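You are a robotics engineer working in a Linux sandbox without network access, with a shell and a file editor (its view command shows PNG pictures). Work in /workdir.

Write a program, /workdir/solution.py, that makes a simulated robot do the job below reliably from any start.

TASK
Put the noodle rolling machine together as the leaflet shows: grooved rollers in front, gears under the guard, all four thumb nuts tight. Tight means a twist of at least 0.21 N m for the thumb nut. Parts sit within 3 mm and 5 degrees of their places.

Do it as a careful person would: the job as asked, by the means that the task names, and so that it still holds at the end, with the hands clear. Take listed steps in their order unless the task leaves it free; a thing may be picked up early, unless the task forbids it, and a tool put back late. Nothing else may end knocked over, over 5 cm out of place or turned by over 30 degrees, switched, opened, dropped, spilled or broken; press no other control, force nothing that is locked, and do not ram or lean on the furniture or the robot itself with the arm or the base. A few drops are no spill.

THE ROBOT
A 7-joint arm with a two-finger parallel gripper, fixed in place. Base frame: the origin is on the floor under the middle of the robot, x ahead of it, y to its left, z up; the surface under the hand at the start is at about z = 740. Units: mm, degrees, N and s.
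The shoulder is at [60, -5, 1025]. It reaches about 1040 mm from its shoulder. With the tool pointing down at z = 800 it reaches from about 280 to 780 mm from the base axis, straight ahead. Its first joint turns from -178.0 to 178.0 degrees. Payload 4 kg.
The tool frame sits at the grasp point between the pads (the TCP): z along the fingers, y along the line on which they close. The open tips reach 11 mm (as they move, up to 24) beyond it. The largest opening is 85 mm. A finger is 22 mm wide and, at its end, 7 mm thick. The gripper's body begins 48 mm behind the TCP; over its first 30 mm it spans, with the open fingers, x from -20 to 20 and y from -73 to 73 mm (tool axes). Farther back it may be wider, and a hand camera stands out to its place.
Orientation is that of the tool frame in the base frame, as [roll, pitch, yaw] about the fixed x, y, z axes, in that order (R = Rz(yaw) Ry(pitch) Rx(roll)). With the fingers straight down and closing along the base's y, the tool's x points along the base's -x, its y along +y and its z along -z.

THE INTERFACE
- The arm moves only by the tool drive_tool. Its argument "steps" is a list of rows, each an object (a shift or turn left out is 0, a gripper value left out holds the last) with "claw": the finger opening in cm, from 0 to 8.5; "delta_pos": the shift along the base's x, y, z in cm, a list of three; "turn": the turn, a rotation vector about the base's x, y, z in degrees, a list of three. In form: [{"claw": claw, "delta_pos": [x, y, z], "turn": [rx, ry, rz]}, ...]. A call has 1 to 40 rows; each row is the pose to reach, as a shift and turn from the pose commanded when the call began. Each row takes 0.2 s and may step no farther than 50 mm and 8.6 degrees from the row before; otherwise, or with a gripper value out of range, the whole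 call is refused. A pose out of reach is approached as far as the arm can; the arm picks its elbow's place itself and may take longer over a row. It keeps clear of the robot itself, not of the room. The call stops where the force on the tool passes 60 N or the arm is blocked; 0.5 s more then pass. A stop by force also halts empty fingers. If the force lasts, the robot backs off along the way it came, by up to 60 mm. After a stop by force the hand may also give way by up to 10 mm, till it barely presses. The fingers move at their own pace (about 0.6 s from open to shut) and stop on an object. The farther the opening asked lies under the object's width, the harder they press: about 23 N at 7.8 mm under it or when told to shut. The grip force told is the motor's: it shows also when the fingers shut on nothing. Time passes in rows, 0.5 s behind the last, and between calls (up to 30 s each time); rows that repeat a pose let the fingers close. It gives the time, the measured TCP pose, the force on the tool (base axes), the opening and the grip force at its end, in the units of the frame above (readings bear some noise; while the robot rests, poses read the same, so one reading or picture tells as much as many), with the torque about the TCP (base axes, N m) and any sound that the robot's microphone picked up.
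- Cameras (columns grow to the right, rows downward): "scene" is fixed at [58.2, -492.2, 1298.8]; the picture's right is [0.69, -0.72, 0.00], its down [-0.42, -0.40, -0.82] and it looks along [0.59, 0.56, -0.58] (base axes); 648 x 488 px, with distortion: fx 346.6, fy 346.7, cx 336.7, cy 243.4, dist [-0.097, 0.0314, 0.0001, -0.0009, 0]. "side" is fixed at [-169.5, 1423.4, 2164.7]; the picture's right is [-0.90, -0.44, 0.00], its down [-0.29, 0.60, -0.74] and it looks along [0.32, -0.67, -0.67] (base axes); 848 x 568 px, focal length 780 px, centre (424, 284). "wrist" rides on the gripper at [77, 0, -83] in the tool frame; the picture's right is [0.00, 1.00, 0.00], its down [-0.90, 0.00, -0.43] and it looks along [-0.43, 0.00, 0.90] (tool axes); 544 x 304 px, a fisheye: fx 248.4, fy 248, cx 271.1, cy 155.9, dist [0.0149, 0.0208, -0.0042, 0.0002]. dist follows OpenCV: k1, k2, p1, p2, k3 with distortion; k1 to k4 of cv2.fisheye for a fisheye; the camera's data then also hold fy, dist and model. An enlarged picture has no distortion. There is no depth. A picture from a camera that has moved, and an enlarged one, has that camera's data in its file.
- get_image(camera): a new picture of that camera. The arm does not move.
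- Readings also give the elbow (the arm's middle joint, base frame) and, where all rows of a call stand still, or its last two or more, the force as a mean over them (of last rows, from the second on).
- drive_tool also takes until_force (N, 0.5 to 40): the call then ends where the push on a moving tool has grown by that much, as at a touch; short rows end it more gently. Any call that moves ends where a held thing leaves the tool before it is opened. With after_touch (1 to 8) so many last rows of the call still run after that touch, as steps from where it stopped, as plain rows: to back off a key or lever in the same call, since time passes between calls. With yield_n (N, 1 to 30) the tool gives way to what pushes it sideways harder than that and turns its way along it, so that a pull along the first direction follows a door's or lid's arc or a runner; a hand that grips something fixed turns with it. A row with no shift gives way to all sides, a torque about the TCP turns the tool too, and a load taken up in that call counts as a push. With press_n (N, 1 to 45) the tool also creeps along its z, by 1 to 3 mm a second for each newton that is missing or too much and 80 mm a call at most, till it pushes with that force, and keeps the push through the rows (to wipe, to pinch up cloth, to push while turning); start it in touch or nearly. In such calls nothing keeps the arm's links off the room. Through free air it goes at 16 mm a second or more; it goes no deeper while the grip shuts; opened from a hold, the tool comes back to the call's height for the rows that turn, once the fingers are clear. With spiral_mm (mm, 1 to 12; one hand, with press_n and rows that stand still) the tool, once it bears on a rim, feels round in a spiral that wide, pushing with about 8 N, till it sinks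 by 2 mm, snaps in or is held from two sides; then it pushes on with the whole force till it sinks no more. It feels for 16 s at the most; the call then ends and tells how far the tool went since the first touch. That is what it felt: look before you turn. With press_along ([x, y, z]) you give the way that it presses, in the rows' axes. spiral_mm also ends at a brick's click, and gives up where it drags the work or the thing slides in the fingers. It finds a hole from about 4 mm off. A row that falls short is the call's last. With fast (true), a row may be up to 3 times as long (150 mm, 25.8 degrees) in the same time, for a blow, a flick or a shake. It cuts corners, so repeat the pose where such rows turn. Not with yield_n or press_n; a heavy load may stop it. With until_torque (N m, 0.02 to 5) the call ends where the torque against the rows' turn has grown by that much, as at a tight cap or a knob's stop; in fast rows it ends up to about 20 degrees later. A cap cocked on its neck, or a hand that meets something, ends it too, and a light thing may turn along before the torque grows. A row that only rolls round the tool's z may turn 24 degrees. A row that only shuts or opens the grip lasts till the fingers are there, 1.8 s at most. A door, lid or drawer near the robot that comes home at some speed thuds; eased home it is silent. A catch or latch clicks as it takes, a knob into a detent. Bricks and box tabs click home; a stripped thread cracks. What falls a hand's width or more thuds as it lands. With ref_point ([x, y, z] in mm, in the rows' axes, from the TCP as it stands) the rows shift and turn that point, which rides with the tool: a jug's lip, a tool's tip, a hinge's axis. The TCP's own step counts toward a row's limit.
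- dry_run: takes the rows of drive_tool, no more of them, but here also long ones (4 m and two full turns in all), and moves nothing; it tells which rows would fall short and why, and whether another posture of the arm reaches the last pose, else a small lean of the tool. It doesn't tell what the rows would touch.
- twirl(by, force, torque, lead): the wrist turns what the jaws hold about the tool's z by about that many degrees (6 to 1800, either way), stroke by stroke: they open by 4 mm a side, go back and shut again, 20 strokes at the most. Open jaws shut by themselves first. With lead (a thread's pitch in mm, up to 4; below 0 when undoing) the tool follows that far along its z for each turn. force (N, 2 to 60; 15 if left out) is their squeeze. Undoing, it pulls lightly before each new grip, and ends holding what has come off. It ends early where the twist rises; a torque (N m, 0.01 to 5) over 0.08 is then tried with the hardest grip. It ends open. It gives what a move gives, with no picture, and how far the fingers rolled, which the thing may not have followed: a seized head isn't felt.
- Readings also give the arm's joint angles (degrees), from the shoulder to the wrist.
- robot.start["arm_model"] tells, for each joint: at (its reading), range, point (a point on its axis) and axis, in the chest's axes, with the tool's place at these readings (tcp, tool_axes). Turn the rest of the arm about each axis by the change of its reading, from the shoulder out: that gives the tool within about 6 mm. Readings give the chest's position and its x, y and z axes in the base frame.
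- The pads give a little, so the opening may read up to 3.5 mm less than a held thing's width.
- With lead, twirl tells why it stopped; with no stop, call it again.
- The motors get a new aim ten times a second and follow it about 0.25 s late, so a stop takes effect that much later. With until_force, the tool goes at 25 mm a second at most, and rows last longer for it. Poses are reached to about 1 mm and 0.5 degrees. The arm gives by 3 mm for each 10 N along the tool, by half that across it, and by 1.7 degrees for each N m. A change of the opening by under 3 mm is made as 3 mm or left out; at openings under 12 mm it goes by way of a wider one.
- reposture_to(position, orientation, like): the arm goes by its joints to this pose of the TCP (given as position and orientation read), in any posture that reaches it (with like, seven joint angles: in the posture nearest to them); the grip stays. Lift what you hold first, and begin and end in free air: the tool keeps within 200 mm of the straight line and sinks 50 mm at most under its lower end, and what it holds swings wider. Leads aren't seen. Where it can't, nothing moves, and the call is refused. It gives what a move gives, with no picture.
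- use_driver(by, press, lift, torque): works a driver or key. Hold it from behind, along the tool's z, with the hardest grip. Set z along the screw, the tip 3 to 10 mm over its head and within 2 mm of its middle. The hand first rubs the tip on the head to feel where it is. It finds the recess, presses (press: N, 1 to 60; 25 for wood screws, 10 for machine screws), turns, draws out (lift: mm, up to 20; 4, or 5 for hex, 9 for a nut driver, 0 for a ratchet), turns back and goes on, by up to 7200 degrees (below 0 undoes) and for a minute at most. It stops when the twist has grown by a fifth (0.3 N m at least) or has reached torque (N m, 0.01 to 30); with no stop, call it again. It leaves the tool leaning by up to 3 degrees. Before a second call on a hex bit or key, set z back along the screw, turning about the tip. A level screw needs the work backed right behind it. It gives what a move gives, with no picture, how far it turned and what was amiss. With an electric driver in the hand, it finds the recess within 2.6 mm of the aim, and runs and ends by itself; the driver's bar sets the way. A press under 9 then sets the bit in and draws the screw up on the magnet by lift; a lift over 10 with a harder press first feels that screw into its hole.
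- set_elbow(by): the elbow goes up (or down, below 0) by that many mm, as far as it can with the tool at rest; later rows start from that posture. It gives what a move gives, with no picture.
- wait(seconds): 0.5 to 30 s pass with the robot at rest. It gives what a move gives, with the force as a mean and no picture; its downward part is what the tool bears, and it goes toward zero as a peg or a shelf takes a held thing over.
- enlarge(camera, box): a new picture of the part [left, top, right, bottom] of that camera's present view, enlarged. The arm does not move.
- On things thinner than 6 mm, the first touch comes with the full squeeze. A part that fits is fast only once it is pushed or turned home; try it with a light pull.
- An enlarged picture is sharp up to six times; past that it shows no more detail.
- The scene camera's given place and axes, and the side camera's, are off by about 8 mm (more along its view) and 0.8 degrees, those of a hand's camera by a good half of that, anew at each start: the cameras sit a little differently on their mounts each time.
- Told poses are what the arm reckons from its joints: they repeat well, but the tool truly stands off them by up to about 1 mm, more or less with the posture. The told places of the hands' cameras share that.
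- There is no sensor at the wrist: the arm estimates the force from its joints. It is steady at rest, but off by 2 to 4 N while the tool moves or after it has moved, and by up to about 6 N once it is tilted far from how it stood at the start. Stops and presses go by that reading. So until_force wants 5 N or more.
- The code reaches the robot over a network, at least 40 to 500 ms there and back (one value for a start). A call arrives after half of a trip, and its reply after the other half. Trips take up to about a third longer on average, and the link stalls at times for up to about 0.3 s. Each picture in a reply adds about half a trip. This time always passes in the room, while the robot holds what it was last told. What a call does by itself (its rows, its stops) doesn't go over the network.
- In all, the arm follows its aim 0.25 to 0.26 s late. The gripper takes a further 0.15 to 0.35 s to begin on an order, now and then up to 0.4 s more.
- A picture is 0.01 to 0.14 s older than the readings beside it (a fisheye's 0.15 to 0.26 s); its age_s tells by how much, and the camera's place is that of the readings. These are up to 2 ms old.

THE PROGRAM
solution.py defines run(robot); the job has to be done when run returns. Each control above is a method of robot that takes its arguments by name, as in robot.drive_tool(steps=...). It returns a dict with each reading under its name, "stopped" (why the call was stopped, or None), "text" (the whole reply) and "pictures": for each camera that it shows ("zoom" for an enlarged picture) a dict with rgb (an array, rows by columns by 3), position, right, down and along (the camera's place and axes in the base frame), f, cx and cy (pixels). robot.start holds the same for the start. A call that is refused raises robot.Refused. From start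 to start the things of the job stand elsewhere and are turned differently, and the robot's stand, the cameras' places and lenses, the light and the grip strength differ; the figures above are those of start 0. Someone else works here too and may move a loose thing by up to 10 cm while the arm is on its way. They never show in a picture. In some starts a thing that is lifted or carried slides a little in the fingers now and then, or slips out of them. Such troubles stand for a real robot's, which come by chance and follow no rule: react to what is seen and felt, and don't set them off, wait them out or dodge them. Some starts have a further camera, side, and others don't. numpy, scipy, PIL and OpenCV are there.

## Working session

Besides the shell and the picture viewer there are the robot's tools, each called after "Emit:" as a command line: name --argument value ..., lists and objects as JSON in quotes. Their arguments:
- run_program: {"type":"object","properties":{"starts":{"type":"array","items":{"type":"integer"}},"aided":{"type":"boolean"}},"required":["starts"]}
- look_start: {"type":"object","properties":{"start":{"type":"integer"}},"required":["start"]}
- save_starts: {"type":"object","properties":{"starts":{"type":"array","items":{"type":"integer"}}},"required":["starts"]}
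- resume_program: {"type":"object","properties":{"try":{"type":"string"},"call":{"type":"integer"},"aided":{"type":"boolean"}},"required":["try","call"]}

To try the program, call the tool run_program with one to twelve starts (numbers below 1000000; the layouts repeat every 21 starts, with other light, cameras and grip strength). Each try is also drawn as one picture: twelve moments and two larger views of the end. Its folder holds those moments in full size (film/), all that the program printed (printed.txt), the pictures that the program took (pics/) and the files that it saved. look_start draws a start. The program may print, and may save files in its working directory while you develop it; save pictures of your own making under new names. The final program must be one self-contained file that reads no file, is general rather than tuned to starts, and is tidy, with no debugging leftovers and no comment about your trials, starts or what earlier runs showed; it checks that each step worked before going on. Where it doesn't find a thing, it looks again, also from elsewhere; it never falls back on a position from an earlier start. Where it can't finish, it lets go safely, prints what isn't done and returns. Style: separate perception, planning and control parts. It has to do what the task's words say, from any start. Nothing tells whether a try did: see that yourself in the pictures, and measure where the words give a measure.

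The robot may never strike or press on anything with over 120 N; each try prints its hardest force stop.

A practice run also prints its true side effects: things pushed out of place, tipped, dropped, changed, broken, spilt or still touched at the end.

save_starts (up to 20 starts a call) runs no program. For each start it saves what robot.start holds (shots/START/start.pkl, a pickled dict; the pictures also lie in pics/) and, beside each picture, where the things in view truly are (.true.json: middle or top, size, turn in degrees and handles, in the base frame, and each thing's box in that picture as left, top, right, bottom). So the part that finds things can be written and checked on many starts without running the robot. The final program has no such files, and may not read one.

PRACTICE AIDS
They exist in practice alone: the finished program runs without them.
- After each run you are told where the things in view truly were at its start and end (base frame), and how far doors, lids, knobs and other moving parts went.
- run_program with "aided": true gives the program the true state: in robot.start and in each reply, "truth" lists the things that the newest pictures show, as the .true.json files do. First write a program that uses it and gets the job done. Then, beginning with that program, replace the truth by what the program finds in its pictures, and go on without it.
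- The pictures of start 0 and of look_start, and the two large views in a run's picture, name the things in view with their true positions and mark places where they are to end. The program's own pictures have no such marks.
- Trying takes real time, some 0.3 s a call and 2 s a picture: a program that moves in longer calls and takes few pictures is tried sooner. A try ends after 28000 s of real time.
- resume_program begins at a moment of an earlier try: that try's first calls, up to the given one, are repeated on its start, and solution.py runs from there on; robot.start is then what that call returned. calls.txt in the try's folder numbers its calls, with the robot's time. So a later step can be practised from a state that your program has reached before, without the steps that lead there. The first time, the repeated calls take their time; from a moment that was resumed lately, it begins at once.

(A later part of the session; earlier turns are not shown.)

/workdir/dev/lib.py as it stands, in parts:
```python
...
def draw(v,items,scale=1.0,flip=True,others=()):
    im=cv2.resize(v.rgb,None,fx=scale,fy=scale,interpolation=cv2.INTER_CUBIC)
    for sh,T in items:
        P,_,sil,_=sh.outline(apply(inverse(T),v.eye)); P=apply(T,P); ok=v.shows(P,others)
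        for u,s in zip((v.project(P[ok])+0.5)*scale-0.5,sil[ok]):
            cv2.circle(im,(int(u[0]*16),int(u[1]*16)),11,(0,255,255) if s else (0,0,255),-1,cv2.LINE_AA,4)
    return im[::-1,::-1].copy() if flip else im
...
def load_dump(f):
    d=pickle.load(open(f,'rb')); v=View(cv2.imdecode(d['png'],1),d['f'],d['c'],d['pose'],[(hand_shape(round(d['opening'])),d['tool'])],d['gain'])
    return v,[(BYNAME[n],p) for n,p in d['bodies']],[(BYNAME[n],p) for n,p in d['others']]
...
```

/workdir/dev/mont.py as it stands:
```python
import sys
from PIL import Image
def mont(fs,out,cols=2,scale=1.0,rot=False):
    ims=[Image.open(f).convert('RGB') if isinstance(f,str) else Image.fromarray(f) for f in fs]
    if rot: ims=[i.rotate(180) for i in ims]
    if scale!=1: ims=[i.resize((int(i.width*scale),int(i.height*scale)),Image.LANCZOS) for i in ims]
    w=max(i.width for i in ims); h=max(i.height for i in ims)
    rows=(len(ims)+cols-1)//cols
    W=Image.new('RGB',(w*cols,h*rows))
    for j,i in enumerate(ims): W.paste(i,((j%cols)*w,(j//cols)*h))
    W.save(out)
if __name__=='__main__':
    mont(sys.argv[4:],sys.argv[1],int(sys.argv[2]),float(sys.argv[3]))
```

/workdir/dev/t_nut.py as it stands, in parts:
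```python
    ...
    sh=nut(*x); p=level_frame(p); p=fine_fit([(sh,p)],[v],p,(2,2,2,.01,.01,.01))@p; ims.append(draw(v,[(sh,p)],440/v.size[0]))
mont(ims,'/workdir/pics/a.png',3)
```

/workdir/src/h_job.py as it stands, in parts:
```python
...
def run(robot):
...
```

Emit:
run_program --starts '[0,2,4,6,7,8,10,11]' --aided true

```text
start 0: the program ran to its end; ended at 1425 s after 609 calls; force stops 0; side effects: none; picture: runs/024_start0/film.png
truly, at the start (base frame, mm): side frame middle [635.0, -28.0, 787.0], turned -11.0 degrees; clamp bar middle [347.0, 63.0, 746.0], turned -21.0 degrees; side frame middle [646.0, -184.0, 787.0], turned 87.0 degrees; clamp bar middle [461.0, -146.0, 746.0], turned 86.0 degrees; grooved roller middle [346.0, 389.0, 764.0], turned -107.0 degrees; grooved roller middle [405.0, 370.0, 764.0], turned -107.0 degrees; smooth roller middle [464.0, 352.0, 764.0], turned -107.0 degrees; drive roller middle [528.0, 348.0, 764.0], turned -107.0 degrees; bearing block middle [373.0, -408.0, 751.0], turned 129.0 degrees; bearing block middle [464.0, -305.0, 751.0], turned -123.0 degrees; bearing block middle [314.0, -76.0, 751.0], turned -69.0 degrees; bearing block middle [598.0, -304.0, 751.0], turned -157.0 degrees; gear guard middle [566.0, -238.0, 786.0], turned -90.0 degrees; feed table middle [747.0, 487.0, 771.0], turned -39.0 degrees; hand wheel middle [852.0, 386.0, 782.0], turned -55.0 degrees; thumb nut middle [314.0, -213.0, 747.0], turned -48.0 degrees
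truly, at the end (base frame, mm): side frame middle [500.0, 21.0, 801.0], turned -90.0 degrees; clamp bar middle [500.0, 21.0, 854.0], turned -90.0 degrees; side frame middle [500.0, 180.0, 801.0], turned 90.0 degrees; clamp bar middle [499.0, 178.0, 854.0], turned 90.0 degrees; grooved roller middle [471.0, 96.0, 788.0], turned -90.0 degrees; grooved roller middle [470.0, 92.0, 819.0], turned -90.0 degrees; smooth roller middle [530.0, 97.0, 788.0], turned -90.0 degrees; drive roller middle [531.0, 112.0, 819.0], turned -90.0 degrees; bearing block middle [531.0, 179.0, 836.0], turned 90.0 degrees; bearing block middle [471.0, 179.0, 836.0], turned -90.0 degrees; bearing block middle [531.0, 21.0, 836.0], turned -90.0 degrees; bearing block middle [470.0, 20.0, 836.0], turned -90.0 degrees; gear guard middle [500.0, -9.0, 800.0], turned -90.0 degrees; feed table middle [578.0, 101.0, 785.0], turned -91.0 degrees; hand wheel middle [852.0, 386.0, 782.0], turned -55.0 degrees; thumb nut middle [566.0, 21.0, 868.0], turned 52.0 degrees
calib 8 8 [ -0.68 -15.74  18.25   0.5   -0.34  -0.12 -11.25   2.55  -2.25  -0.55   0.15   0.07] rms 0.76
calib 8 8 [-0.    0.01  0.02  0.02  0.01  0.05 -0.22 -0.01  0.05 -0.    0.04 -0.04] rms 0.75
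Trying again: the drive roller slipped out of the fingers.
Trying again: the drive roller isn't where it was.
Trying again: the grasp on the bearing block failed.
Trying again: the bearing block slipped out of the fingers.
Trying again: the thumb nut slipped out of the fingers.
END hand wheel Impasse('no way is found to fetch the hand wheel')

start 2: the program ran to its end; ended at 1221 s after 500 calls; force stops 0; side effects: nm feed is still touched; picture: runs/024_start2/film.png
truly, at the start (base frame, mm): side frame middle [677.0, -87.0, 787.0], turned -91.0 degrees; clamp bar middle [450.0, -25.0, 746.0], turned -2.0 degrees; side frame middle [668.0, -142.0, 787.0], turned -92.0 degrees; clamp bar middle [529.0, -106.0, 746.0], turned -155.0 degrees; grooved roller middle [429.0, 464.0, 764.0], turned -87.0 degrees; grooved roller middle [491.0, 467.0, 764.0], turned -87.0 degrees; smooth roller middle [553.0, 470.0, 764.0], turned -87.0 degrees; drive roller middle [614.0, 488.0, 764.0], turned -87.0 degrees; bearing block middle [441.0, -165.0, 751.0], turned -87.0 degrees; bearing block middle [472.0, 134.0, 751.0], turned -20.0 degrees; bearing block middle [772.0, -229.0, 751.0], turned -52.0 degrees; bearing block middle [738.0, 70.0, 751.0], turned -87.0 degrees; gear guard middle [615.0, -295.0, 786.0], turned 109.0 degrees; feed table middle [867.0, 519.0, 771.0], turned 6.0 degrees; hand wheel middle [767.0, 453.0, 754.0], turned -86.0 degrees; thumb nut middle [445.0, -225.0, 747.0], turned -120.0 degrees
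truly, at the end (base frame, mm): side frame middle [600.0, 72.0, 801.0], turned -90.0 degrees; clamp bar middle [600.0, 71.0, 854.0], turned -90.0 degrees; side frame middle [600.0, 229.0, 801.0], turned -90.0 degrees; clamp bar middle [600.0, 230.0, 854.0], turned -90.0 degrees; grooved roller middle [570.0, 147.0, 788.0], turned -90.0 degrees; grooved roller middle [570.0, 147.0, 819.0], turned -90.0 degrees; smooth roller middle [630.0, 147.0, 788.0], turned -90.0 degrees; drive roller middle [630.0, 163.0, 819.0], turned -90.0 degrees; bearing block middle [630.0, 229.0, 836.0], turned -90.0 degrees; bearing block middle [569.0, 229.0, 836.0], turned 90.0 degrees; bearing block middle [570.0, 72.0, 836.0], turned -90.0 degrees; bearing block middle [629.0, 72.0, 836.0], turned -90.0 degrees; gear guard middle [615.0, -295.0, 786.0], turned 109.0 degrees; feed table middle [382.0, 210.0, 1091.0], turned 33.0 degrees; hand wheel middle [767.0, 453.0, 754.0], turned -86.0 degrees; thumb nut middle [666.0, 71.0, 868.0], turned -10.0 degrees
calib 8 8 [ 3.48  1.13  7.84  0.7  -0.33 -0.58  1.92  2.1   2.09 -0.39 -0.08  0.21] rms 2.21
calib 8 8 [-0.    0.   -0.02 -0.    0.   -0.   -0.01 -0.01  0.   -0.    0.    0.  ] rms 2.26
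END feed table Refused('it found no way there; nothing moved')

start 4: the program ran to its end; ended at 1406 s after 601 calls; force stops 0; side effects: none; picture: runs/024_start4/film.png
truly, at the start (base frame, mm): side frame middle [541.0, 345.0, 787.0], turned -36.0 degrees; clamp bar middle [391.0, 246.0, 746.0], turned -137.0 degrees; side frame middle [621.0, 341.0, 787.0], turned -45.0 degrees; clamp bar middle [452.0, 261.0, 746.0], turned 49.0 degrees; grooved roller middle [25.0, 598.0, 764.0], turned -44.0 degrees; grooved roller middle [67.0, 643.0, 764.0], turned -44.0 degrees; smooth roller middle [110.0, 688.0, 764.0], turned -44.0 degrees; drive roller middle [142.0, 743.0, 764.0], turned -44.0 degrees; bearing block middle [644.0, 214.0, 751.0], turned 54.0 degrees; bearing block middle [627.0, 271.0, 751.0], turned -5.0 degrees; bearing block middle [462.0, 570.0, 751.0], turned 117.0 degrees; bearing block middle [351.0, 222.0, 751.0], turned -11.0 degrees; gear guard middle [718.0, 292.0, 786.0], turned -170.0 degrees; feed table middle [233.0, 866.0, 771.0], turned -160.0 degrees; hand wheel middle [420.0, 611.0, 782.0], turned -126.0 degrees; thumb nut middle [484.0, 166.0, 747.0], turned -50.0 degrees
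truly, at the end (base frame, mm): side frame middle [409.0, 439.0, 801.0], turned -45.0 degrees; clamp bar middle [410.0, 439.0, 854.0], turned -45.0 degrees; side frame middle [298.0, 551.0, 801.0], turned -45.0 degrees; clamp bar middle [298.0, 551.0, 854.0], turned 135.0 degrees; grooved roller middle [335.0, 470.0, 819.0], turned -45.0 degrees; grooved roller middle [335.0, 470.0, 788.0], turned -45.0 degrees; smooth roller middle [377.0, 513.0, 788.0], turned -45.0 degrees; drive roller middle [368.0, 524.0, 820.0], turned -45.0 degrees; bearing block middle [319.0, 571.0, 836.0], turned 135.0 degrees; bearing block middle [277.0, 529.0, 836.0], turned -45.0 degrees; bearing block middle [430.0, 460.0, 836.0], turned 135.0 degrees; bearing block middle [388.0, 417.0, 836.0], turned -45.0 degrees; gear guard middle [718.0, 292.0, 786.0], turned -170.0 degrees; feed table middle [233.0, 866.0, 771.0], turned -160.0 degrees; hand wheel middle [571.0, 60.0, 782.0], turned -1.0 degrees; thumb nut middle [363.0, 392.0, 868.0], turned 103.0 degrees
calib 8 8 [-0.46  8.17  7.87  0.31 -0.6  -0.75 -0.25  3.65  2.77 -0.24  0.1   0.06] rms 1.25
calib 8 8 [ 0.1   0.13  0.1   0.07 -0.02 -0.19  0.35 -0.15 -0.08 -0.03 -0.06  0.2 ] rms 1.08
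Trying again: the grooved roller slipped out of the fingers.
Trying again: the thumb nut slipped out of the fingers.
Trying again: the thumb nut slipped out of the fingers.
Trying again: the thumb nut isn't where it was.
Trying again: the thumb nut isn't where it was.
Trying again: the thumb nut isn't where it was.
Trying again: the thumb nut isn't where it was.
Trying again: the thumb nut isn't where it was.
Trying again: the thumb nut isn't where it was.
Trying again: the thumb nut isn't where it was.
Trying again: the thumb nut isn't where it was.
Trying again: the thumb nut isn't where it was.
Trying again: the thumb nut isn't where it was.
END rear right nut Impasse("the rear right nut couldn't be fitted")

start 6: the program ran to its end; ended at 1380 s after 584 calls; force stops 0; side effects: none; picture: runs/024_start6/film.png
truly, at the start (base frame, mm): side frame middle [446.0, -495.0, 787.0], turned 102.0 degrees; clamp bar middle [188.0, -317.0, 746.0], turned -46.0 degrees; side frame middle [297.0, -513.0, 787.0], turned -128.0 degrees; clamp bar middle [235.0, -406.0, 746.0], turned -56.0 degrees; grooved roller middle [569.0, 19.0, 764.0], turned -137.0 degrees; grooved roller middle [611.0, -27.0, 764.0], turned -137.0 degrees; smooth roller middle [653.0, -73.0, 764.0], turned -137.0 degrees; drive roller middle [706.0, -108.0, 764.0], turned -137.0 degrees; bearing block middle [18.0, -518.0, 751.0], turned -15.0 degrees; bearing block middle [145.0, -571.0, 751.0], turned 70.0 degrees; bearing block middle [328.0, -238.0, 751.0], turned -105.0 degrees; bearing block middle [218.0, -593.0, 751.0], turned 3.0 degrees; gear guard middle [402.0, -691.0, 786.0], turned 121.0 degrees; feed table middle [897.0, -236.0, 771.0], turned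 38.0 degrees; hand wheel middle [766.0, -219.0, 786.0], turned -135.0 degrees; thumb nut middle [129.0, -431.0, 747.0], turned -116.0 degrees
truly, at the end (base frame, mm): side frame middle [439.0, -339.0, 801.0], turned 45.0 degrees; clamp bar middle [439.0, -338.0, 854.0], turned -135.0 degrees; side frame middle [551.0, -227.0, 801.0], turned -135.0 degrees; clamp bar middle [552.0, -227.0, 854.0], turned -135.0 degrees; grooved roller middle [471.0, -265.0, 788.0], turned -135.0 degrees; grooved roller middle [471.0, -266.0, 819.0], turned -135.0 degrees; smooth roller middle [514.0, -307.0, 788.0], turned -135.0 degrees; drive roller middle [525.0, -296.0, 819.0], turned -135.0 degrees; bearing block middle [573.0, -249.0, 836.0], turned 45.0 degrees; bearing block middle [530.0, -205.0, 836.0], turned 45.0 degrees; bearing block middle [461.0, -361.0, 836.0], turned 45.0 degrees; bearing block middle [418.0, -317.0, 836.0], turned 45.0 degrees; gear guard middle [402.0, -691.0, 786.0], turned 121.0 degrees; feed table middle [550.0, -338.0, 785.0], turned -137.0 degrees; hand wheel middle [766.0, -219.0, 786.0], turned -135.0 degrees; thumb nut middle [486.0, -385.0, 868.0], turned -86.0 degrees
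calib 8 8 [ 1.05  9.66  9.5   0.27  0.41 -0.05 -0.53  0.28 -7.04 -0.24  0.26 -0.1 ] rms 0.92
calib 8 8 [-0.01 -0.    0.01 -0.    0.    0.01 -0.03 -0.02 -0.01 -0.    0.01 -0.01] rms 0.92
Trying again: the clamp bar slipped out of the fingers.
Trying again: the grasp on the clamp bar failed.
END gear guard Impasse('no way is found to fetch the gear guard')

start 7: the program ran to its end; ended at 1620 s after 692 calls; force stops 0; side effects: none; picture: runs/024_start7/film.png
truly, at the start (base frame, mm): side frame middle [542.0, 424.0, 787.0], turned -22.0 degrees; clamp bar middle [405.0, 196.0, 746.0], turned 36.0 degrees; side frame middle [664.0, 361.0, 787.0], turned -44.0 degrees; clamp bar middle [462.0, 239.0, 746.0], turned 48.0 degrees; grooved roller middle [49.0, 589.0, 764.0], turned -26.0 degrees; grooved roller middle [77.0, 645.0, 764.0], turned -26.0 degrees; smooth roller middle [104.0, 700.0, 764.0], turned -26.0 degrees; drive roller middle [118.0, 763.0, 764.0], turned -26.0 degrees; bearing block middle [154.0, 497.0, 751.0], turned -2.0 degrees; bearing block middle [490.0, 320.0, 751.0], turned -167.0 degrees; bearing block middle [355.0, 323.0, 751.0], turned -148.0 degrees; bearing block middle [697.0, 74.0, 751.0], turned -12.0 degrees; gear guard middle [688.0, 219.0, 786.0], turned -30.0 degrees; feed table middle [307.0, 636.0, 771.0], turned 57.0 degrees; hand wheel middle [345.0, 816.0, 782.0], turned -157.0 degrees; thumb nut middle [574.0, 222.0, 747.0], turned -93.0 degrees
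truly, at the end (base frame, mm): side frame middle [297.0, 551.0, 801.0], turned -45.0 degrees; clamp bar middle [409.0, 439.0, 854.0], turned 136.0 degrees; side frame middle [410.0, 439.0, 801.0], turned -45.0 degrees; clamp bar middle [298.0, 551.0, 854.0], turned 135.0 degrees; grooved roller middle [335.0, 471.0, 788.0], turned -45.0 degrees; grooved roller middle [337.0, 470.0, 819.0], turned -45.0 degrees; smooth roller middle [378.0, 513.0, 788.0], turned -45.0 degrees; drive roller middle [367.0, 523.0, 819.0], turned -45.0 degrees; bearing block middle [276.0, 530.0, 836.0], turned -45.0 degrees; bearing block middle [389.0, 417.0, 836.0], turned -45.0 degrees; bearing block middle [432.0, 460.0, 836.0], turned 135.0 degrees; bearing block middle [319.0, 572.0, 836.0], turned -45.0 degrees; gear guard middle [459.0, 390.0, 759.0], turned 135.0 degrees; feed table middle [408.0, 549.0, 785.0], turned 137.0 degrees; hand wheel middle [345.0, 816.0, 782.0], turned -157.0 degrees; thumb nut middle [251.0, 504.0, 868.0], turned 34.0 degrees
calib 8 8 [ 7.63 11.56 10.81  0.51 -0.44  0.32  2.68 -1.39 -2.57  0.18 -0.12 -0.06] rms 1.01
calib 8 8 [ 0.   -0.   -0.    0.   -0.   -0.01  0.01  0.01 -0.    0.   -0.    0.01] rms 1.01
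Trying again: the gear guard isn't seen in its place.
Trying again: the gear guard isn't where it was.
Trying again: the gear guard isn't where it was.
Trying again: the gear guard isn't where it was.
Trying again: the gear guard isn't where it was.
Trying again: the gear guard isn't where it was.
Trying again: the gear guard isn't where it was.
Trying again: the gear guard isn't where it was.
Trying again: the grasp on the gear guard failed.
Trying again: the gear guard isn't where it was.
END gear guard Impasse("the gear guard couldn't be fitted")

start 8: the program ran to its end; ended at 580 s after 248 calls; force stops 0; side effects: none; picture: runs/024_start8/film.png
truly, at the start (base frame, mm): side frame middle [545.0, 346.0, 787.0], turned 55.0 degrees; clamp bar middle [286.0, 357.0, 746.0], turned 81.0 degrees; side frame middle [741.0, 202.0, 787.0], turned -85.0 degrees; clamp bar middle [398.0, 273.0, 746.0], turned 139.0 degrees; grooved roller middle [36.0, 596.0, 764.0], turned -46.0 degrees; grooved roller middle [80.0, 640.0, 764.0], turned -46.0 degrees; smooth roller middle [125.0, 683.0, 764.0], turned -46.0 degrees; drive roller middle [158.0, 737.0, 764.0], turned -46.0 degrees; bearing block middle [499.0, 195.0, 751.0], turned 105.0 degrees; bearing block middle [568.0, 423.0, 751.0], turned 40.0 degrees; bearing block middle [655.0, 391.0, 751.0], turned -118.0 degrees; bearing block middle [674.0, 20.0, 751.0], turned 6.0 degrees; gear guard middle [769.0, 382.0, 786.0], turned 113.0 degrees; feed table middle [235.0, 844.0, 771.0], turned 26.0 degrees; hand wheel middle [277.0, 630.0, 782.0], turned 47.0 degrees; thumb nut middle [508.0, 133.0, 747.0], turned -49.0 degrees
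truly, at the end (base frame, mm): side frame middle [298.0, 551.0, 801.0], turned 135.0 degrees; clamp bar middle [286.0, 357.0, 746.0], turned 81.0 degrees; side frame middle [409.0, 439.0, 801.0], turned -45.0 degrees; clamp bar middle [398.0, 273.0, 746.0], turned 139.0 degrees; grooved roller middle [336.0, 471.0, 788.0], turned -45.0 degrees; grooved roller middle [335.0, 471.0, 820.0], turned -45.0 degrees; smooth roller middle [379.0, 513.0, 788.0], turned -45.0 degrees; drive roller middle [368.0, 524.0, 820.0], turned -45.0 degrees; bearing block middle [276.0, 530.0, 836.0], turned 135.0 degrees; bearing block middle [388.0, 418.0, 836.0], turned 135.0 degrees; bearing block middle [655.0, 391.0, 751.0], turned -118.0 degrees; bearing block middle [319.0, 572.0, 836.0], turned 135.0 degrees; gear guard middle [769.0, 382.0, 786.0], turned 113.0 degrees; feed table middle [235.0, 844.0, 771.0], turned 26.0 degrees; hand wheel middle [277.0, 630.0, 782.0], turned 47.0 degrees; thumb nut middle [508.0, 133.0, 747.0], turned -49.0 degrees
calib 8 8 [-4.32  0.38  2.    0.22  0.76 -0.66  2.57 -1.38 -5.69 -0.33 -0.2   0.15] rms 1.78
calib 8 8 [-0.    0.03 -0.07  0.01  0.01 -0.06  0.04 -0.25  0.11 -0.04 -0.01  0.07] rms 0.88
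Trying again: no free path.
Trying again: no free path.
Trying again: no free path.
Trying again: no free path.
Trying again: no free path.
Trying again: no free path.
Trying again: no free path.
Trying again: no free path.
Trying again: no free path.
Trying again: no free path.
END rear right block Impasse("the rear right block couldn't be fitted")

start 10: the program ran to its end; ended at 1287 s after 498 calls; force stops 0; side effects: none; picture: runs/024_start10/film.png
truly, at the start (base frame, mm): side frame middle [489.0, 375.0, 787.0], turned -43.0 degrees; clamp bar middle [213.0, 359.0, 746.0], turned 71.0 degrees; side frame middle [593.0, 296.0, 787.0], turned -53.0 degrees; clamp bar middle [430.0, 211.0, 746.0], turned 152.0 degrees; grooved roller middle [41.0, 533.0, 764.0], turned -40.0 degrees; grooved roller middle [81.0, 581.0, 764.0], turned -40.0 degrees; smooth roller middle [120.0, 628.0, 764.0], turned -40.0 degrees; drive roller middle [148.0, 686.0, 764.0], turned -40.0 degrees; bearing block middle [696.0, 186.0, 751.0], turned 11.0 degrees; bearing block middle [320.0, 189.0, 751.0], turned 40.0 degrees; bearing block middle [490.0, 168.0, 751.0], turned 60.0 degrees; bearing block middle [640.0, 79.0, 751.0], turned -173.0 degrees; gear guard middle [640.0, 244.0, 786.0], turned -51.0 degrees; feed table middle [253.0, 884.0, 771.0], turned 114.0 degrees; hand wheel middle [261.0, 652.0, 782.0], turned 57.0 degrees; thumb nut middle [585.0, 133.0, 747.0], turned -59.0 degrees
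truly, at the end (base frame, mm): side frame middle [374.0, 404.0, 801.0], turned -45.0 degrees; clamp bar middle [373.0, 404.0, 854.0], turned -45.0 degrees; side frame middle [262.0, 516.0, 801.0], turned -45.0 degrees; clamp bar middle [263.0, 516.0, 854.0], turned 135.0 degrees; grooved roller middle [300.0, 436.0, 819.0], turned -45.0 degrees; grooved roller middle [299.0, 436.0, 788.0], turned -45.0 degrees; smooth roller middle [342.0, 478.0, 788.0], turned -45.0 degrees; drive roller middle [332.0, 489.0, 819.0], turned -45.0 degrees; bearing block middle [284.0, 537.0, 836.0], turned 135.0 degrees; bearing block middle [395.0, 425.0, 836.0], turned 135.0 degrees; bearing block middle [353.0, 382.0, 836.0], turned 135.0 degrees; bearing block middle [241.0, 494.0, 836.0], turned -45.0 degrees; gear guard middle [640.0, 244.0, 786.0], turned -51.0 degrees; feed table middle [253.0, 884.0, 771.0], turned 114.0 degrees; hand wheel middle [261.0, 652.0, 782.0], turned 57.0 degrees; thumb nut middle [327.0, 357.0, 868.0], turned 97.0 degrees
calib 8 8 [ 2.84  9.32  2.94  0.35 -0.4  -0.79  2.8   2.19 -3.24 -0.2   0.5  -0.02] rms 1.17
calib 8 8 [ 0.03  0.07  0.04  0.04 -0.   -0.09  0.16 -0.12  0.   -0.03 -0.02  0.09] rms 1.05
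END feed table Impasse('no way is found to fetch the feed table')

start 11: the program ran to its end; ended at 1307 s after 565 calls; force stops 0; side effects: none; picture: runs/024_start11/film.png
truly, at the start (base frame, mm): side frame middle [619.0, -112.0, 787.0], turned -88.0 degrees; clamp bar middle [386.0, -15.0, 746.0], turned -138.0 degrees; side frame middle [655.0, -169.0, 787.0], turned -94.0 degrees; clamp bar middle [460.0, -164.0, 746.0], turned -83.0 degrees; grooved roller middle [394.0, 481.0, 764.0], turned -106.0 degrees; grooved roller middle [454.0, 463.0, 764.0], turned -106.0 degrees; smooth roller middle [514.0, 446.0, 764.0], turned -106.0 degrees; drive roller middle [577.0, 444.0, 764.0], turned -106.0 degrees; bearing block middle [385.0, 102.0, 751.0], turned 79.0 degrees; bearing block middle [509.0, -319.0, 751.0], turned 40.0 degrees; bearing block middle [702.0, -4.0, 751.0], turned 138.0 degrees; bearing block middle [605.0, -43.0, 751.0], turned -33.0 degrees; gear guard middle [629.0, -246.0, 786.0], turned -88.0 degrees; feed table middle [764.0, 540.0, 771.0], turned 153.0 degrees; hand wheel middle [710.0, 147.0, 782.0], turned -71.0 degrees; thumb nut middle [394.0, -223.0, 747.0], turned 145.0 degrees
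truly, at the end (base frame, mm): side frame middle [550.0, 71.0, 801.0], turned -90.0 degrees; clamp bar middle [550.0, 71.0, 854.0], turned -90.0 degrees; side frame middle [549.0, 229.0, 801.0], turned -90.0 degrees; clamp bar middle [550.0, 229.0, 854.0], turned -90.0 degrees; grooved roller middle [520.0, 146.0, 819.0], turned -90.0 degrees; grooved roller middle [519.0, 147.0, 788.0], turned -90.0 degrees; smooth roller middle [580.0, 146.0, 788.0], turned -90.0 degrees; drive roller middle [580.0, 162.0, 819.0], turned -90.0 degrees; bearing block middle [581.0, 71.0, 836.0], turned -90.0 degrees; bearing block middle [580.0, 229.0, 836.0], turned 90.0 degrees; bearing block middle [519.0, 230.0, 836.0], turned 90.0 degrees; bearing block middle [520.0, 71.0, 836.0], turned -90.0 degrees; gear guard middle [551.0, 40.0, 800.0], turned -90.0 degrees; feed table middle [628.0, 150.0, 785.0], turned -90.0 degrees; hand wheel middle [580.0, 276.0, 819.0], turned -90.0 degrees; thumb nut middle [616.0, 71.0, 868.0], turned -113.0 degrees
calib 8 8 [ 1.15  8.23 -3.12 -0.3  -0.12 -0.25  0.47 -4.94  4.27  0.15 -0.25 -0.2 ] rms 1.34
calib 8 8 [-0.03 -0.02 -0.09 -0.01  0.01  0.03 -0.09 -0.09  0.12 -0.01  0.01 -0.03] rms 1.07
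```

```bash
cd /workdir; ls -l --time-style=+%H:%M runs/024*/log.txt | cut -c30-; python dev/sumlog.py odd 024_start0 024_start4 024_start6 | grep -v "felt p-\?0" | cut -c1-520 | awk '!/rear right nut/ || n++<4'
```

```text
2 16:54 runs/024_start0/log.txt
2 16:51 runs/024_start10/log.txt
0 16:52 runs/024_start11/log.txt
3 16:50 runs/024_start2/log.txt
5 16:52 runs/024_start4/log.txt
9 16:53 runs/024_start6/log.txt
3 16:57 runs/024_start7/log.txt
7 16:38 runs/024_start8/log.txt
== 024_start0
64 right frame (635,-28) w18 l0: s0.86/0.3 c18.0 h1.01/1.0 p96.7 felt p-1.2 i0.89/0.4
144 drive roller (528,347) w32 l0: s0.69/0.6 c31.5 <152 SETBACK the drive roller slipped out of the fingers> <158 found [('drive roller', ([530, 346, 756]), 0)]> <158 review [512 336 879] missing []>
158 drive roller (530,346) w32 l12: s0.46/0.8[-0.8, 0.1, 0.2, -0.0, 0.0, -0.5] <161 SETBACK the drive roller isn't where it was> <166 found [('drive roller', ([529 , 347, 763]), 0)]> <166 review [530 346 756] missing []>
166 drive roller (529,348) w32 l0: s0.70/0.4 c31.5 h1.01/2.8[-0.4, 0.0, 2.7, -0.1, 0.4, -0.0] p1.0 i0.96/0.8
181 front left block (598,-304) w25 l0: s0.88/0.3 c0.0 <190 SETBACK the grasp on the bearing block failed> <196 found [('bearing block', ([ 649, -304, 750]), 0)]> <196 review [ 597 -304. 751] missing []>
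213 rear left block (372,-408) w25 l0: s0.90/0.2 c25.2 <220 SETBACK the bearing block slipped out of the fingers> <226 found [('bearing block', ([ 376 , -400, 750]), 0)]> <226 review [ 372 -408 780] missing []>
430 front right nut (353,-274) w29 l0: s0.92/0.6 c28.8 <439 SETBACK the thumb nut slipped out of the fingers> <446 found [('thumb nut', ([ 383, -152, 747]), 0)]> <446 review [ 392 -127 807] missing []>
550 feed table BENCH feed table (747,486) w2 l30: s0.67/0.5 c2.7 h0.93/12.3[-3.7, -0.6, 11.7, 2.6, -2.7, 0.1] p-3.2
584 gear guard (566,-239) w19 l0: s0.96/0.1 c18.9 h0.98/0.3 p-0.0 i0.98/1.1 <607 Traceback (most recent call last):> !!raise Impasse(f"no way is found to fetch the {seat.name}") !!<run_path>.Impasse: no way is found to fetch the hand wheel
== 024_start4
84 lower front roller (66,643) w32 l0: s0.78/0.8 c31.7 h0.93/2.2[0.1, -0.0, 2.2, -0.1, -0.3, 0.1] p0.8 i0.89/0.3
102 lower rear roller (108,686) w32 l0: s0.77/2.8[-0.5, 2.8, -0.0, 0.0, -0.1, -1.5] c31.7 h0.86/0.7 p1.0 i0.92/0.3
121 upper front roller (23,598) w32 l0: s0.78/1.0 c31.7 <129 SETBACK the grooved roller slipped out of the fingers> <135 found [('grooved roller', ([ 22, 598, 763]), 0)]> <135 review [ 24 598 813] missing []>
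178 front left block (626,272) w25 l0: s0.93/0.8 c25.3 h1.07/2.4[0.5, 0.3, 2.3, 0.4, -0.1, 0.5] p-2.6 i0.96/0.9
236 rear right block BENCH hand wheel (419,611) w16 l3: s0.73/1.6 c16.0 h0.78/1.6 p-2.5
356 rear left nut (558,233) w29 l0: s0.95/0.2 c28.8 <364 SOUND ['heard: thud']> <364 SETBACK the thumb nut slipped out of the fingers> <370 review [512 311 913] missing [('thumb nut', 1)]>
370 rear left nut (676,111) w29 l0: s0.93/0.6 c28.5 <379 SOUND ['heard: thud']> <379 SETBACK the thumb nut slipped out of the fingers> <385 found [('thumb nut', ([494, 376, 747]), 0)]> <385 review [474 407 913] missing [('thumb nut', 1)]>
437 front right nut (483,167) w29 l0: s0.93/0.4 c28.5 h1.02/0.6 p0.2 k3 k1 k2 i0.91/0.8 <491 review [674 407 913] missing [('thumb nut', 1)]> <496 review [474 607 913] missing [('thumb nut', 1)]> <500 found [('thumb nut', ([278, 255, 755]), 1)]> <500 review [274 407 913] missing []>
500 rear right nut BENCH thumb nut (278,255) w29 l21: s0.00/2.9[0.2, 0.0, -2.9, 0.0, -0.6, -0.0] <504 SETBACK the thumb nut isn't where it was> <509 found [('thumb nut', ([280, 248, 755]), 1)]> <509 review [278 255 755] missing []>
509 rear right nut BENCH thumb nut (281,248) w29 l15: s0.00/2.8[2.6, -0.0, 1.0, 0.0, 9.8, -0.0] <513 SETBACK the thumb nut isn't where it was> <518 found [('thumb nut', ([283, 245, 755]), 1)]> <518 review [280 248 755] missing []>
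518 rear right nut BENCH thumb nut (283,245) w29 l21: s0.00/6.5[0.6, 0.0, -6.5, 0.0, -3.2, 0.0] <522 SETBACK the thumb nut isn't where it was> <527 found [('thumb nut', ([285, 242, 755]), 1)]> <527 review [283 245 755] missing []>
527 rear right nut BENCH thumb nut (286,243) w29 l21: s0.00/6.0[0.1, 0.0, -6.0, 0.0, 1.5, -0.0] <531 SETBACK the thumb nut isn't where it was> <536 review [285 242 755] missing [('thumb nut', 1)]> <541 found [('thumb nut', ([281, 255, 755]), 1)]> <541 review [485 242 755] missing []>
== 024_start6
181 rear left block (16,-519) w25 l0: s0.91/1.0 c25.2 h1.05/2.5[-0.1, 0.1, 2.5, 0.5, 0.1, 0.0] p-2.5 i0.99/0.5
238 left bar (234,-406) w18 l0: s0.97/0.4 c18.0 <246 SETBACK the clamp bar slipped out of the fingers> <252 found [('clamp bar', ([ 244, -422, 745]), 0)]> <252 review [ 234 -405 786] missing []>
252 left bar (244,-422) w18 l0: s0.95/0.4 c0.0 <260 SETBACK the grasp on the clamp bar failed> <266 found [('clamp bar', ([ 340, -450, 745]), 0)]> <266 review [ 243 -422 745] missing []>
549 feed table BENCH feed table (896,-236) w2 l30: s0.62/1.4 c2.9 h0.89/2.7[-0.4, 0.1, 2.7, 1.3, -0.9, -0.8] p-2.0
565 feed table (253,-485) w53 l0: s0.63/2.1[1.3, 1.6, -0.1, 0.0, -0.1, 0.0] c53.3 h0.87/1.1 p-2.6 i0.69/2.0[1.6, -1.2, -0.4, 0.0, 0.0, -2.2] <582 Traceback (most recent call last):> !!raise Impasse(f"no way is found to fetch the {seat.name}") !!<run_path>.Impasse: no way is found to fetch the gear guard
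```

```bash
cd /workdir; sed -n '/hand wheel <-/,$p' runs/024_start11/log.txt | cut -c1-150; echo; sed -n '/gear guard <-/,/SETBACK/p' runs/024_start7/log.txt | cut -c1-150 | head -24; echo; sed -n '/feed table <-/,$p' runs/024_start2/log.txt | cut -c1-150 | head -8;  tail -8 runs/024_start2/q.txt | cut -c1-170; grep -m1 -A2 'rear right block <-' runs/024_start8/log.txt | cut -c1-150; tail -3 runs/024_start8/q.txt | cut -c1-170
```

```text
[529] hand wheel <- hand wheel [710.   147.17 780.61] seat w 16 30 lean 12 t 1252.2
[532]   see hand wheel 0.71 [ 0.33 -0.97 -0.44 -1.05  0.6   0.51]
[534]   at grasp [ 0.32  0.28  0.49 -0.04  0.09 -0.11] None
[535]   closed 16.1 25.9 [ 0.33  0.37  0.29 -0.04  0.09 -0.11] [-0.3 -1.   1. ]
[538]   hold 0.85 [ 0.34 -0.18 -1.48  0.24 -0.62  0.96] width 16.1 F [ 0.1 -1.4 -1.1]
[539]   machine [-0.55  1.5   0.09  0.01  0.    0.1 ]
[547]   aimed [ 0.19  0.18  0.53 -0.16  0.15  0.06]
[548]     push left 0.2 off [-0.32 -0.22 -1.27] F [ 1.1 -0.3  1.9] None
[559]   home 16.1 [ 0.21  0.51  0.28  0.   -0.1   0.04] [ 0.  -0.1  0.6]
[560]     push left 0.8 off [ 0.12 -0.79  0.48] F [ 0.8 -0.6  0.4] None
[563]   inspect 0.80 [-2.39  0.21 -0.05 -0.   -0.   -0.02]
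[563] ALL DONE

[543] gear guard <- gear guard [687.32 218.77 785.82] seat w 18.8 32.8 lean 0 t 1311.5
[546]   see gear guard 0.94 [-0.59 -0.08 -0.1  -0.03  0.08  0.  ]
[548]   at grasp [-0.08  0.4   0.81  0.13 -0.17 -0.12] None
[549]   closed 18.7 27.2 [-0.03  0.49  0.51  0.13 -0.17 -0.12] [-0.9  2.6  0.1]
[552]   hold 1.04 [-0.03 -0.25 -0.45 -0.05  0.44  0.16] width 18.7 F [ 0.8  0.3 -1.8]
[553]   machine [ 0.32  0.38  0.   -0.06 -0.02  0.15]
[555]   aimed [0.07 0.13 0.05 0.1  0.22 0.08]
[557]     push left 6.4 off [-0.45  0.14 -6.47] F [-3.1 -0.5 -0.9] row 18: force
[558]     felt ['the tool went since the first touch: [-7.1, -1.6, -4.5]']
[559]     push left 1.2 off [-5.18 -3.29 -0.84] F [ 0.  -1.5  2.4] row 4: force
[563]   inspect 0.19 [-2.34 -0.33 -0.02  0.   -0.   -0.14]
[565]   inspect 0.18 [-1.05  0.88  0.03 -0.   -0.   -0.06]
[567]   inspect 0.15 [-2.07 -0.1   0.01 -0.   -0.    0.17]
[567] SETBACK the gear guard isn't seen in its place
[573] gear guard <- gear guard [454.59 393.42 785.84] bench w 18.8 32.8 lean 0 t 1390.1
[576]   see gear guard 0.39 [ 12.02   1.46  -0.01   0.01  -0.03 179.77]
[576] SETBACK the gear guard isn't where it was
[600] gear guard <- gear guard [475.44 372.98 785.82] seat w 18.8 32.8 lean 0 t 1446.9
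[603]   see gear guard 0.36 [ 7.84  2.81  0.   -0.    0.21 -1.46]
[603] SETBACK the gear guard isn't where it was
[614] gear guard <- gear guard [481.45 372.89 785.81] seat w 18.8 32.8 lean 0 t 1472.9
[617]   see gear guard 0.49 [ 6.41 -0.89 -0.01 -0.04  0.09 -0.16]
[617] SETBACK the gear guard isn't where it was
[623] gear guard <- gear guard [482.13 370.41 785.86] seat w 18.8 32.8 lean 0 t 1488.1

[486] feed table <- feed table [865.09 518.09 771.58] bench w 53 67 lean 60 t 1181.3
[489]   see feed table 0.61 [ 0.56 -1.21 -0.46  0.01  0.18 -0.36]
[491]   at grasp [-0.36 -0.89  0.03  0.1  -0.12  0.23] None
[492]   closed 52.9 28.0 [ 0.4  -0.91 -0.65  0.1  -0.12  0.23] [-2.8  0.8 -2.7]
[497]    self.go_home()
    ~~~~~~~~~~~~^^
  File "solution.py", line 1715, in go_home
    self.arm.reposture()
491 drive_tool t=1193.0 [849.4, 516.4, 797.3] [-179.5, -59.7, 4.5] q=[43.8, 86.3, 3.6, 21.8, 59.3, 36.0, -79.1] el=[367.1, 287.0, 1052.0] F=[-2.1, 0.8, -2.1] w=67.7 
492 drive_tool t=1195.1 [849.2, 516.4, 798.3] [-179.5, -59.7, 4.5] q=[43.8, 86.1, 3.6, 22.0, 59.3, 35.9, -79.1] el=[367.0, 286.9, 1052.9] F=[-2.8, 0.8, -2.7] w=52.9 
493 drive_tool t=1196.5 [849.5, 516.8, 828.1] [-179.4, -60.0, 4.4] q=[43.8, 83.0, 3.4, 24.0, 58.7, 36.4, -78.0] el=[365.0, 284.9, 1075.0] F=[-2.4, 0.3, -3.4] w=52.9 
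494 drive_tool t=1205.3 [559.5, -143.7, 828.3] [179.7, -60.0, 60.4] q=[-28.1, 61.1, 30.4, 90.6, 102.5, -92.6, -24.9] el=[384.1, -179.9, 1224.9] F=[-1.9, 0.6, -4.2] w=52.9
495 set_elbow t=1206.6 [559.6, -143.7, 828.5] [179.6, -60.0, 60.4] q=[-35.5, 58.6, 17.3, 90.3, 109.5, -83.6, -27.5] el=[350.1, -213.9, 1242.0] F=[-1.0, 0.2, -2.9] w=52.9 
496 drive_tool t=1210.4 [444.0, -110.2, 1121.0] [-179.9, -0.2, -15.9] q=[37.9, 28.0, 89.2, 81.3, 151.6, -97.2, -148.6] el=[227.2, 115.0, 1392.9] F=[-0.4, 0.4, -2.6] w=52.
498 drive_tool t=1216.4 [735.8, 441.2, 960.2] [-180.0, -59.4, 5.0] q=[78.0, 82.9, 98.3, 75.0, 90.8, -40.4, -175.4] el=[159.9, 406.1, 1070.8] F=[-3.2, 0.9, -3.3] w=52.9 
499 drive_tool t=1220.8 [394.8, 218.7, 1120.6] [179.9, -0.2, 33.0] q=[85.6, 38.9, 104.4, 81.3, 140.7, -105.6, -136.8] el=[94.0, 267.1, 1348.0] F=[-1.7, 0.7, -2.8] w=52.9 
[216] rear right block <- bearing block [655.42 391.84 750.99] seat w 24.8 38.8 lean 0 t 523.2
[218] SETBACK no free path
[219] rear right block <- bearing block [655.42 391.84 750.99] seat w 24.8 38.8 lean 0 t 530.4
246 drive_tool t=576.0 [342.9, 282.3, 1140.1] [180.0, -0.5, 45.0] q=[36.8, 11.8, -10.4, 76.1, 2.2, 91.8, -2.0] el=[131.0, 46.9, 1436.9] F=[1.4, -2.1, -0.8] w=38.4 
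247 drive_tool t=577.5 [343.0, 282.4, 1159.8] [180.0, -0.5, 45.0] q=[37.0, 12.0, -10.4, 72.2, 2.2, 95.5, -2.0] el=[131.9, 48.1, 1437.0] F=[0.0, -0.6, 0.8] w=38.4 
248 drive_tool t=579.3 [343.4, 282.8, 1120.0] [179.8, 0.0, 45.0] q=[36.8, 12.2, -10.6, 79.3, 2.5, 88.7, -2.2] el=[134.0, 48.0, 1436.1] F=[-0.8, 1.9, -0.2] w=38.4 
```

```bash
cd /workdir/dev; python - <<'EOF'
from lib import *
ims=[]
def add(run,pat,k=0):
    f=sorted(glob.glob(f'/workdir/runs/{run}/d/{pat}.pkl'))[k]; v,B,O=load_dump(f)
    im=np.ascontiguousarray(draw(v,B[:1] if 'review' not in pat else [],0.6,others=O)); cv2.putText(im,run[4:]+' '+os.path.basename(f)[:-4],(4,14),0,0.45,(255,255,0),1); ims.append(im)
add('024_start4','*_504_see'); add('024_start4','*_513_see'); add('024_start4','*_500_review',1); add('024_start11','*inspect',-1)
n=sorted(glob.glob('/workdir/runs/024_start7/d/*hold.pkl'))[-1]; k=int(os.path.basename(n)[:3])
for j in (k,k+2,k+3): add('024_start7','%03d_*'%j)
add('024_start0','*_161_see')
mont(ims,'/workdir/pics/a.png',4)
EOF
```

```text
(no output)
```

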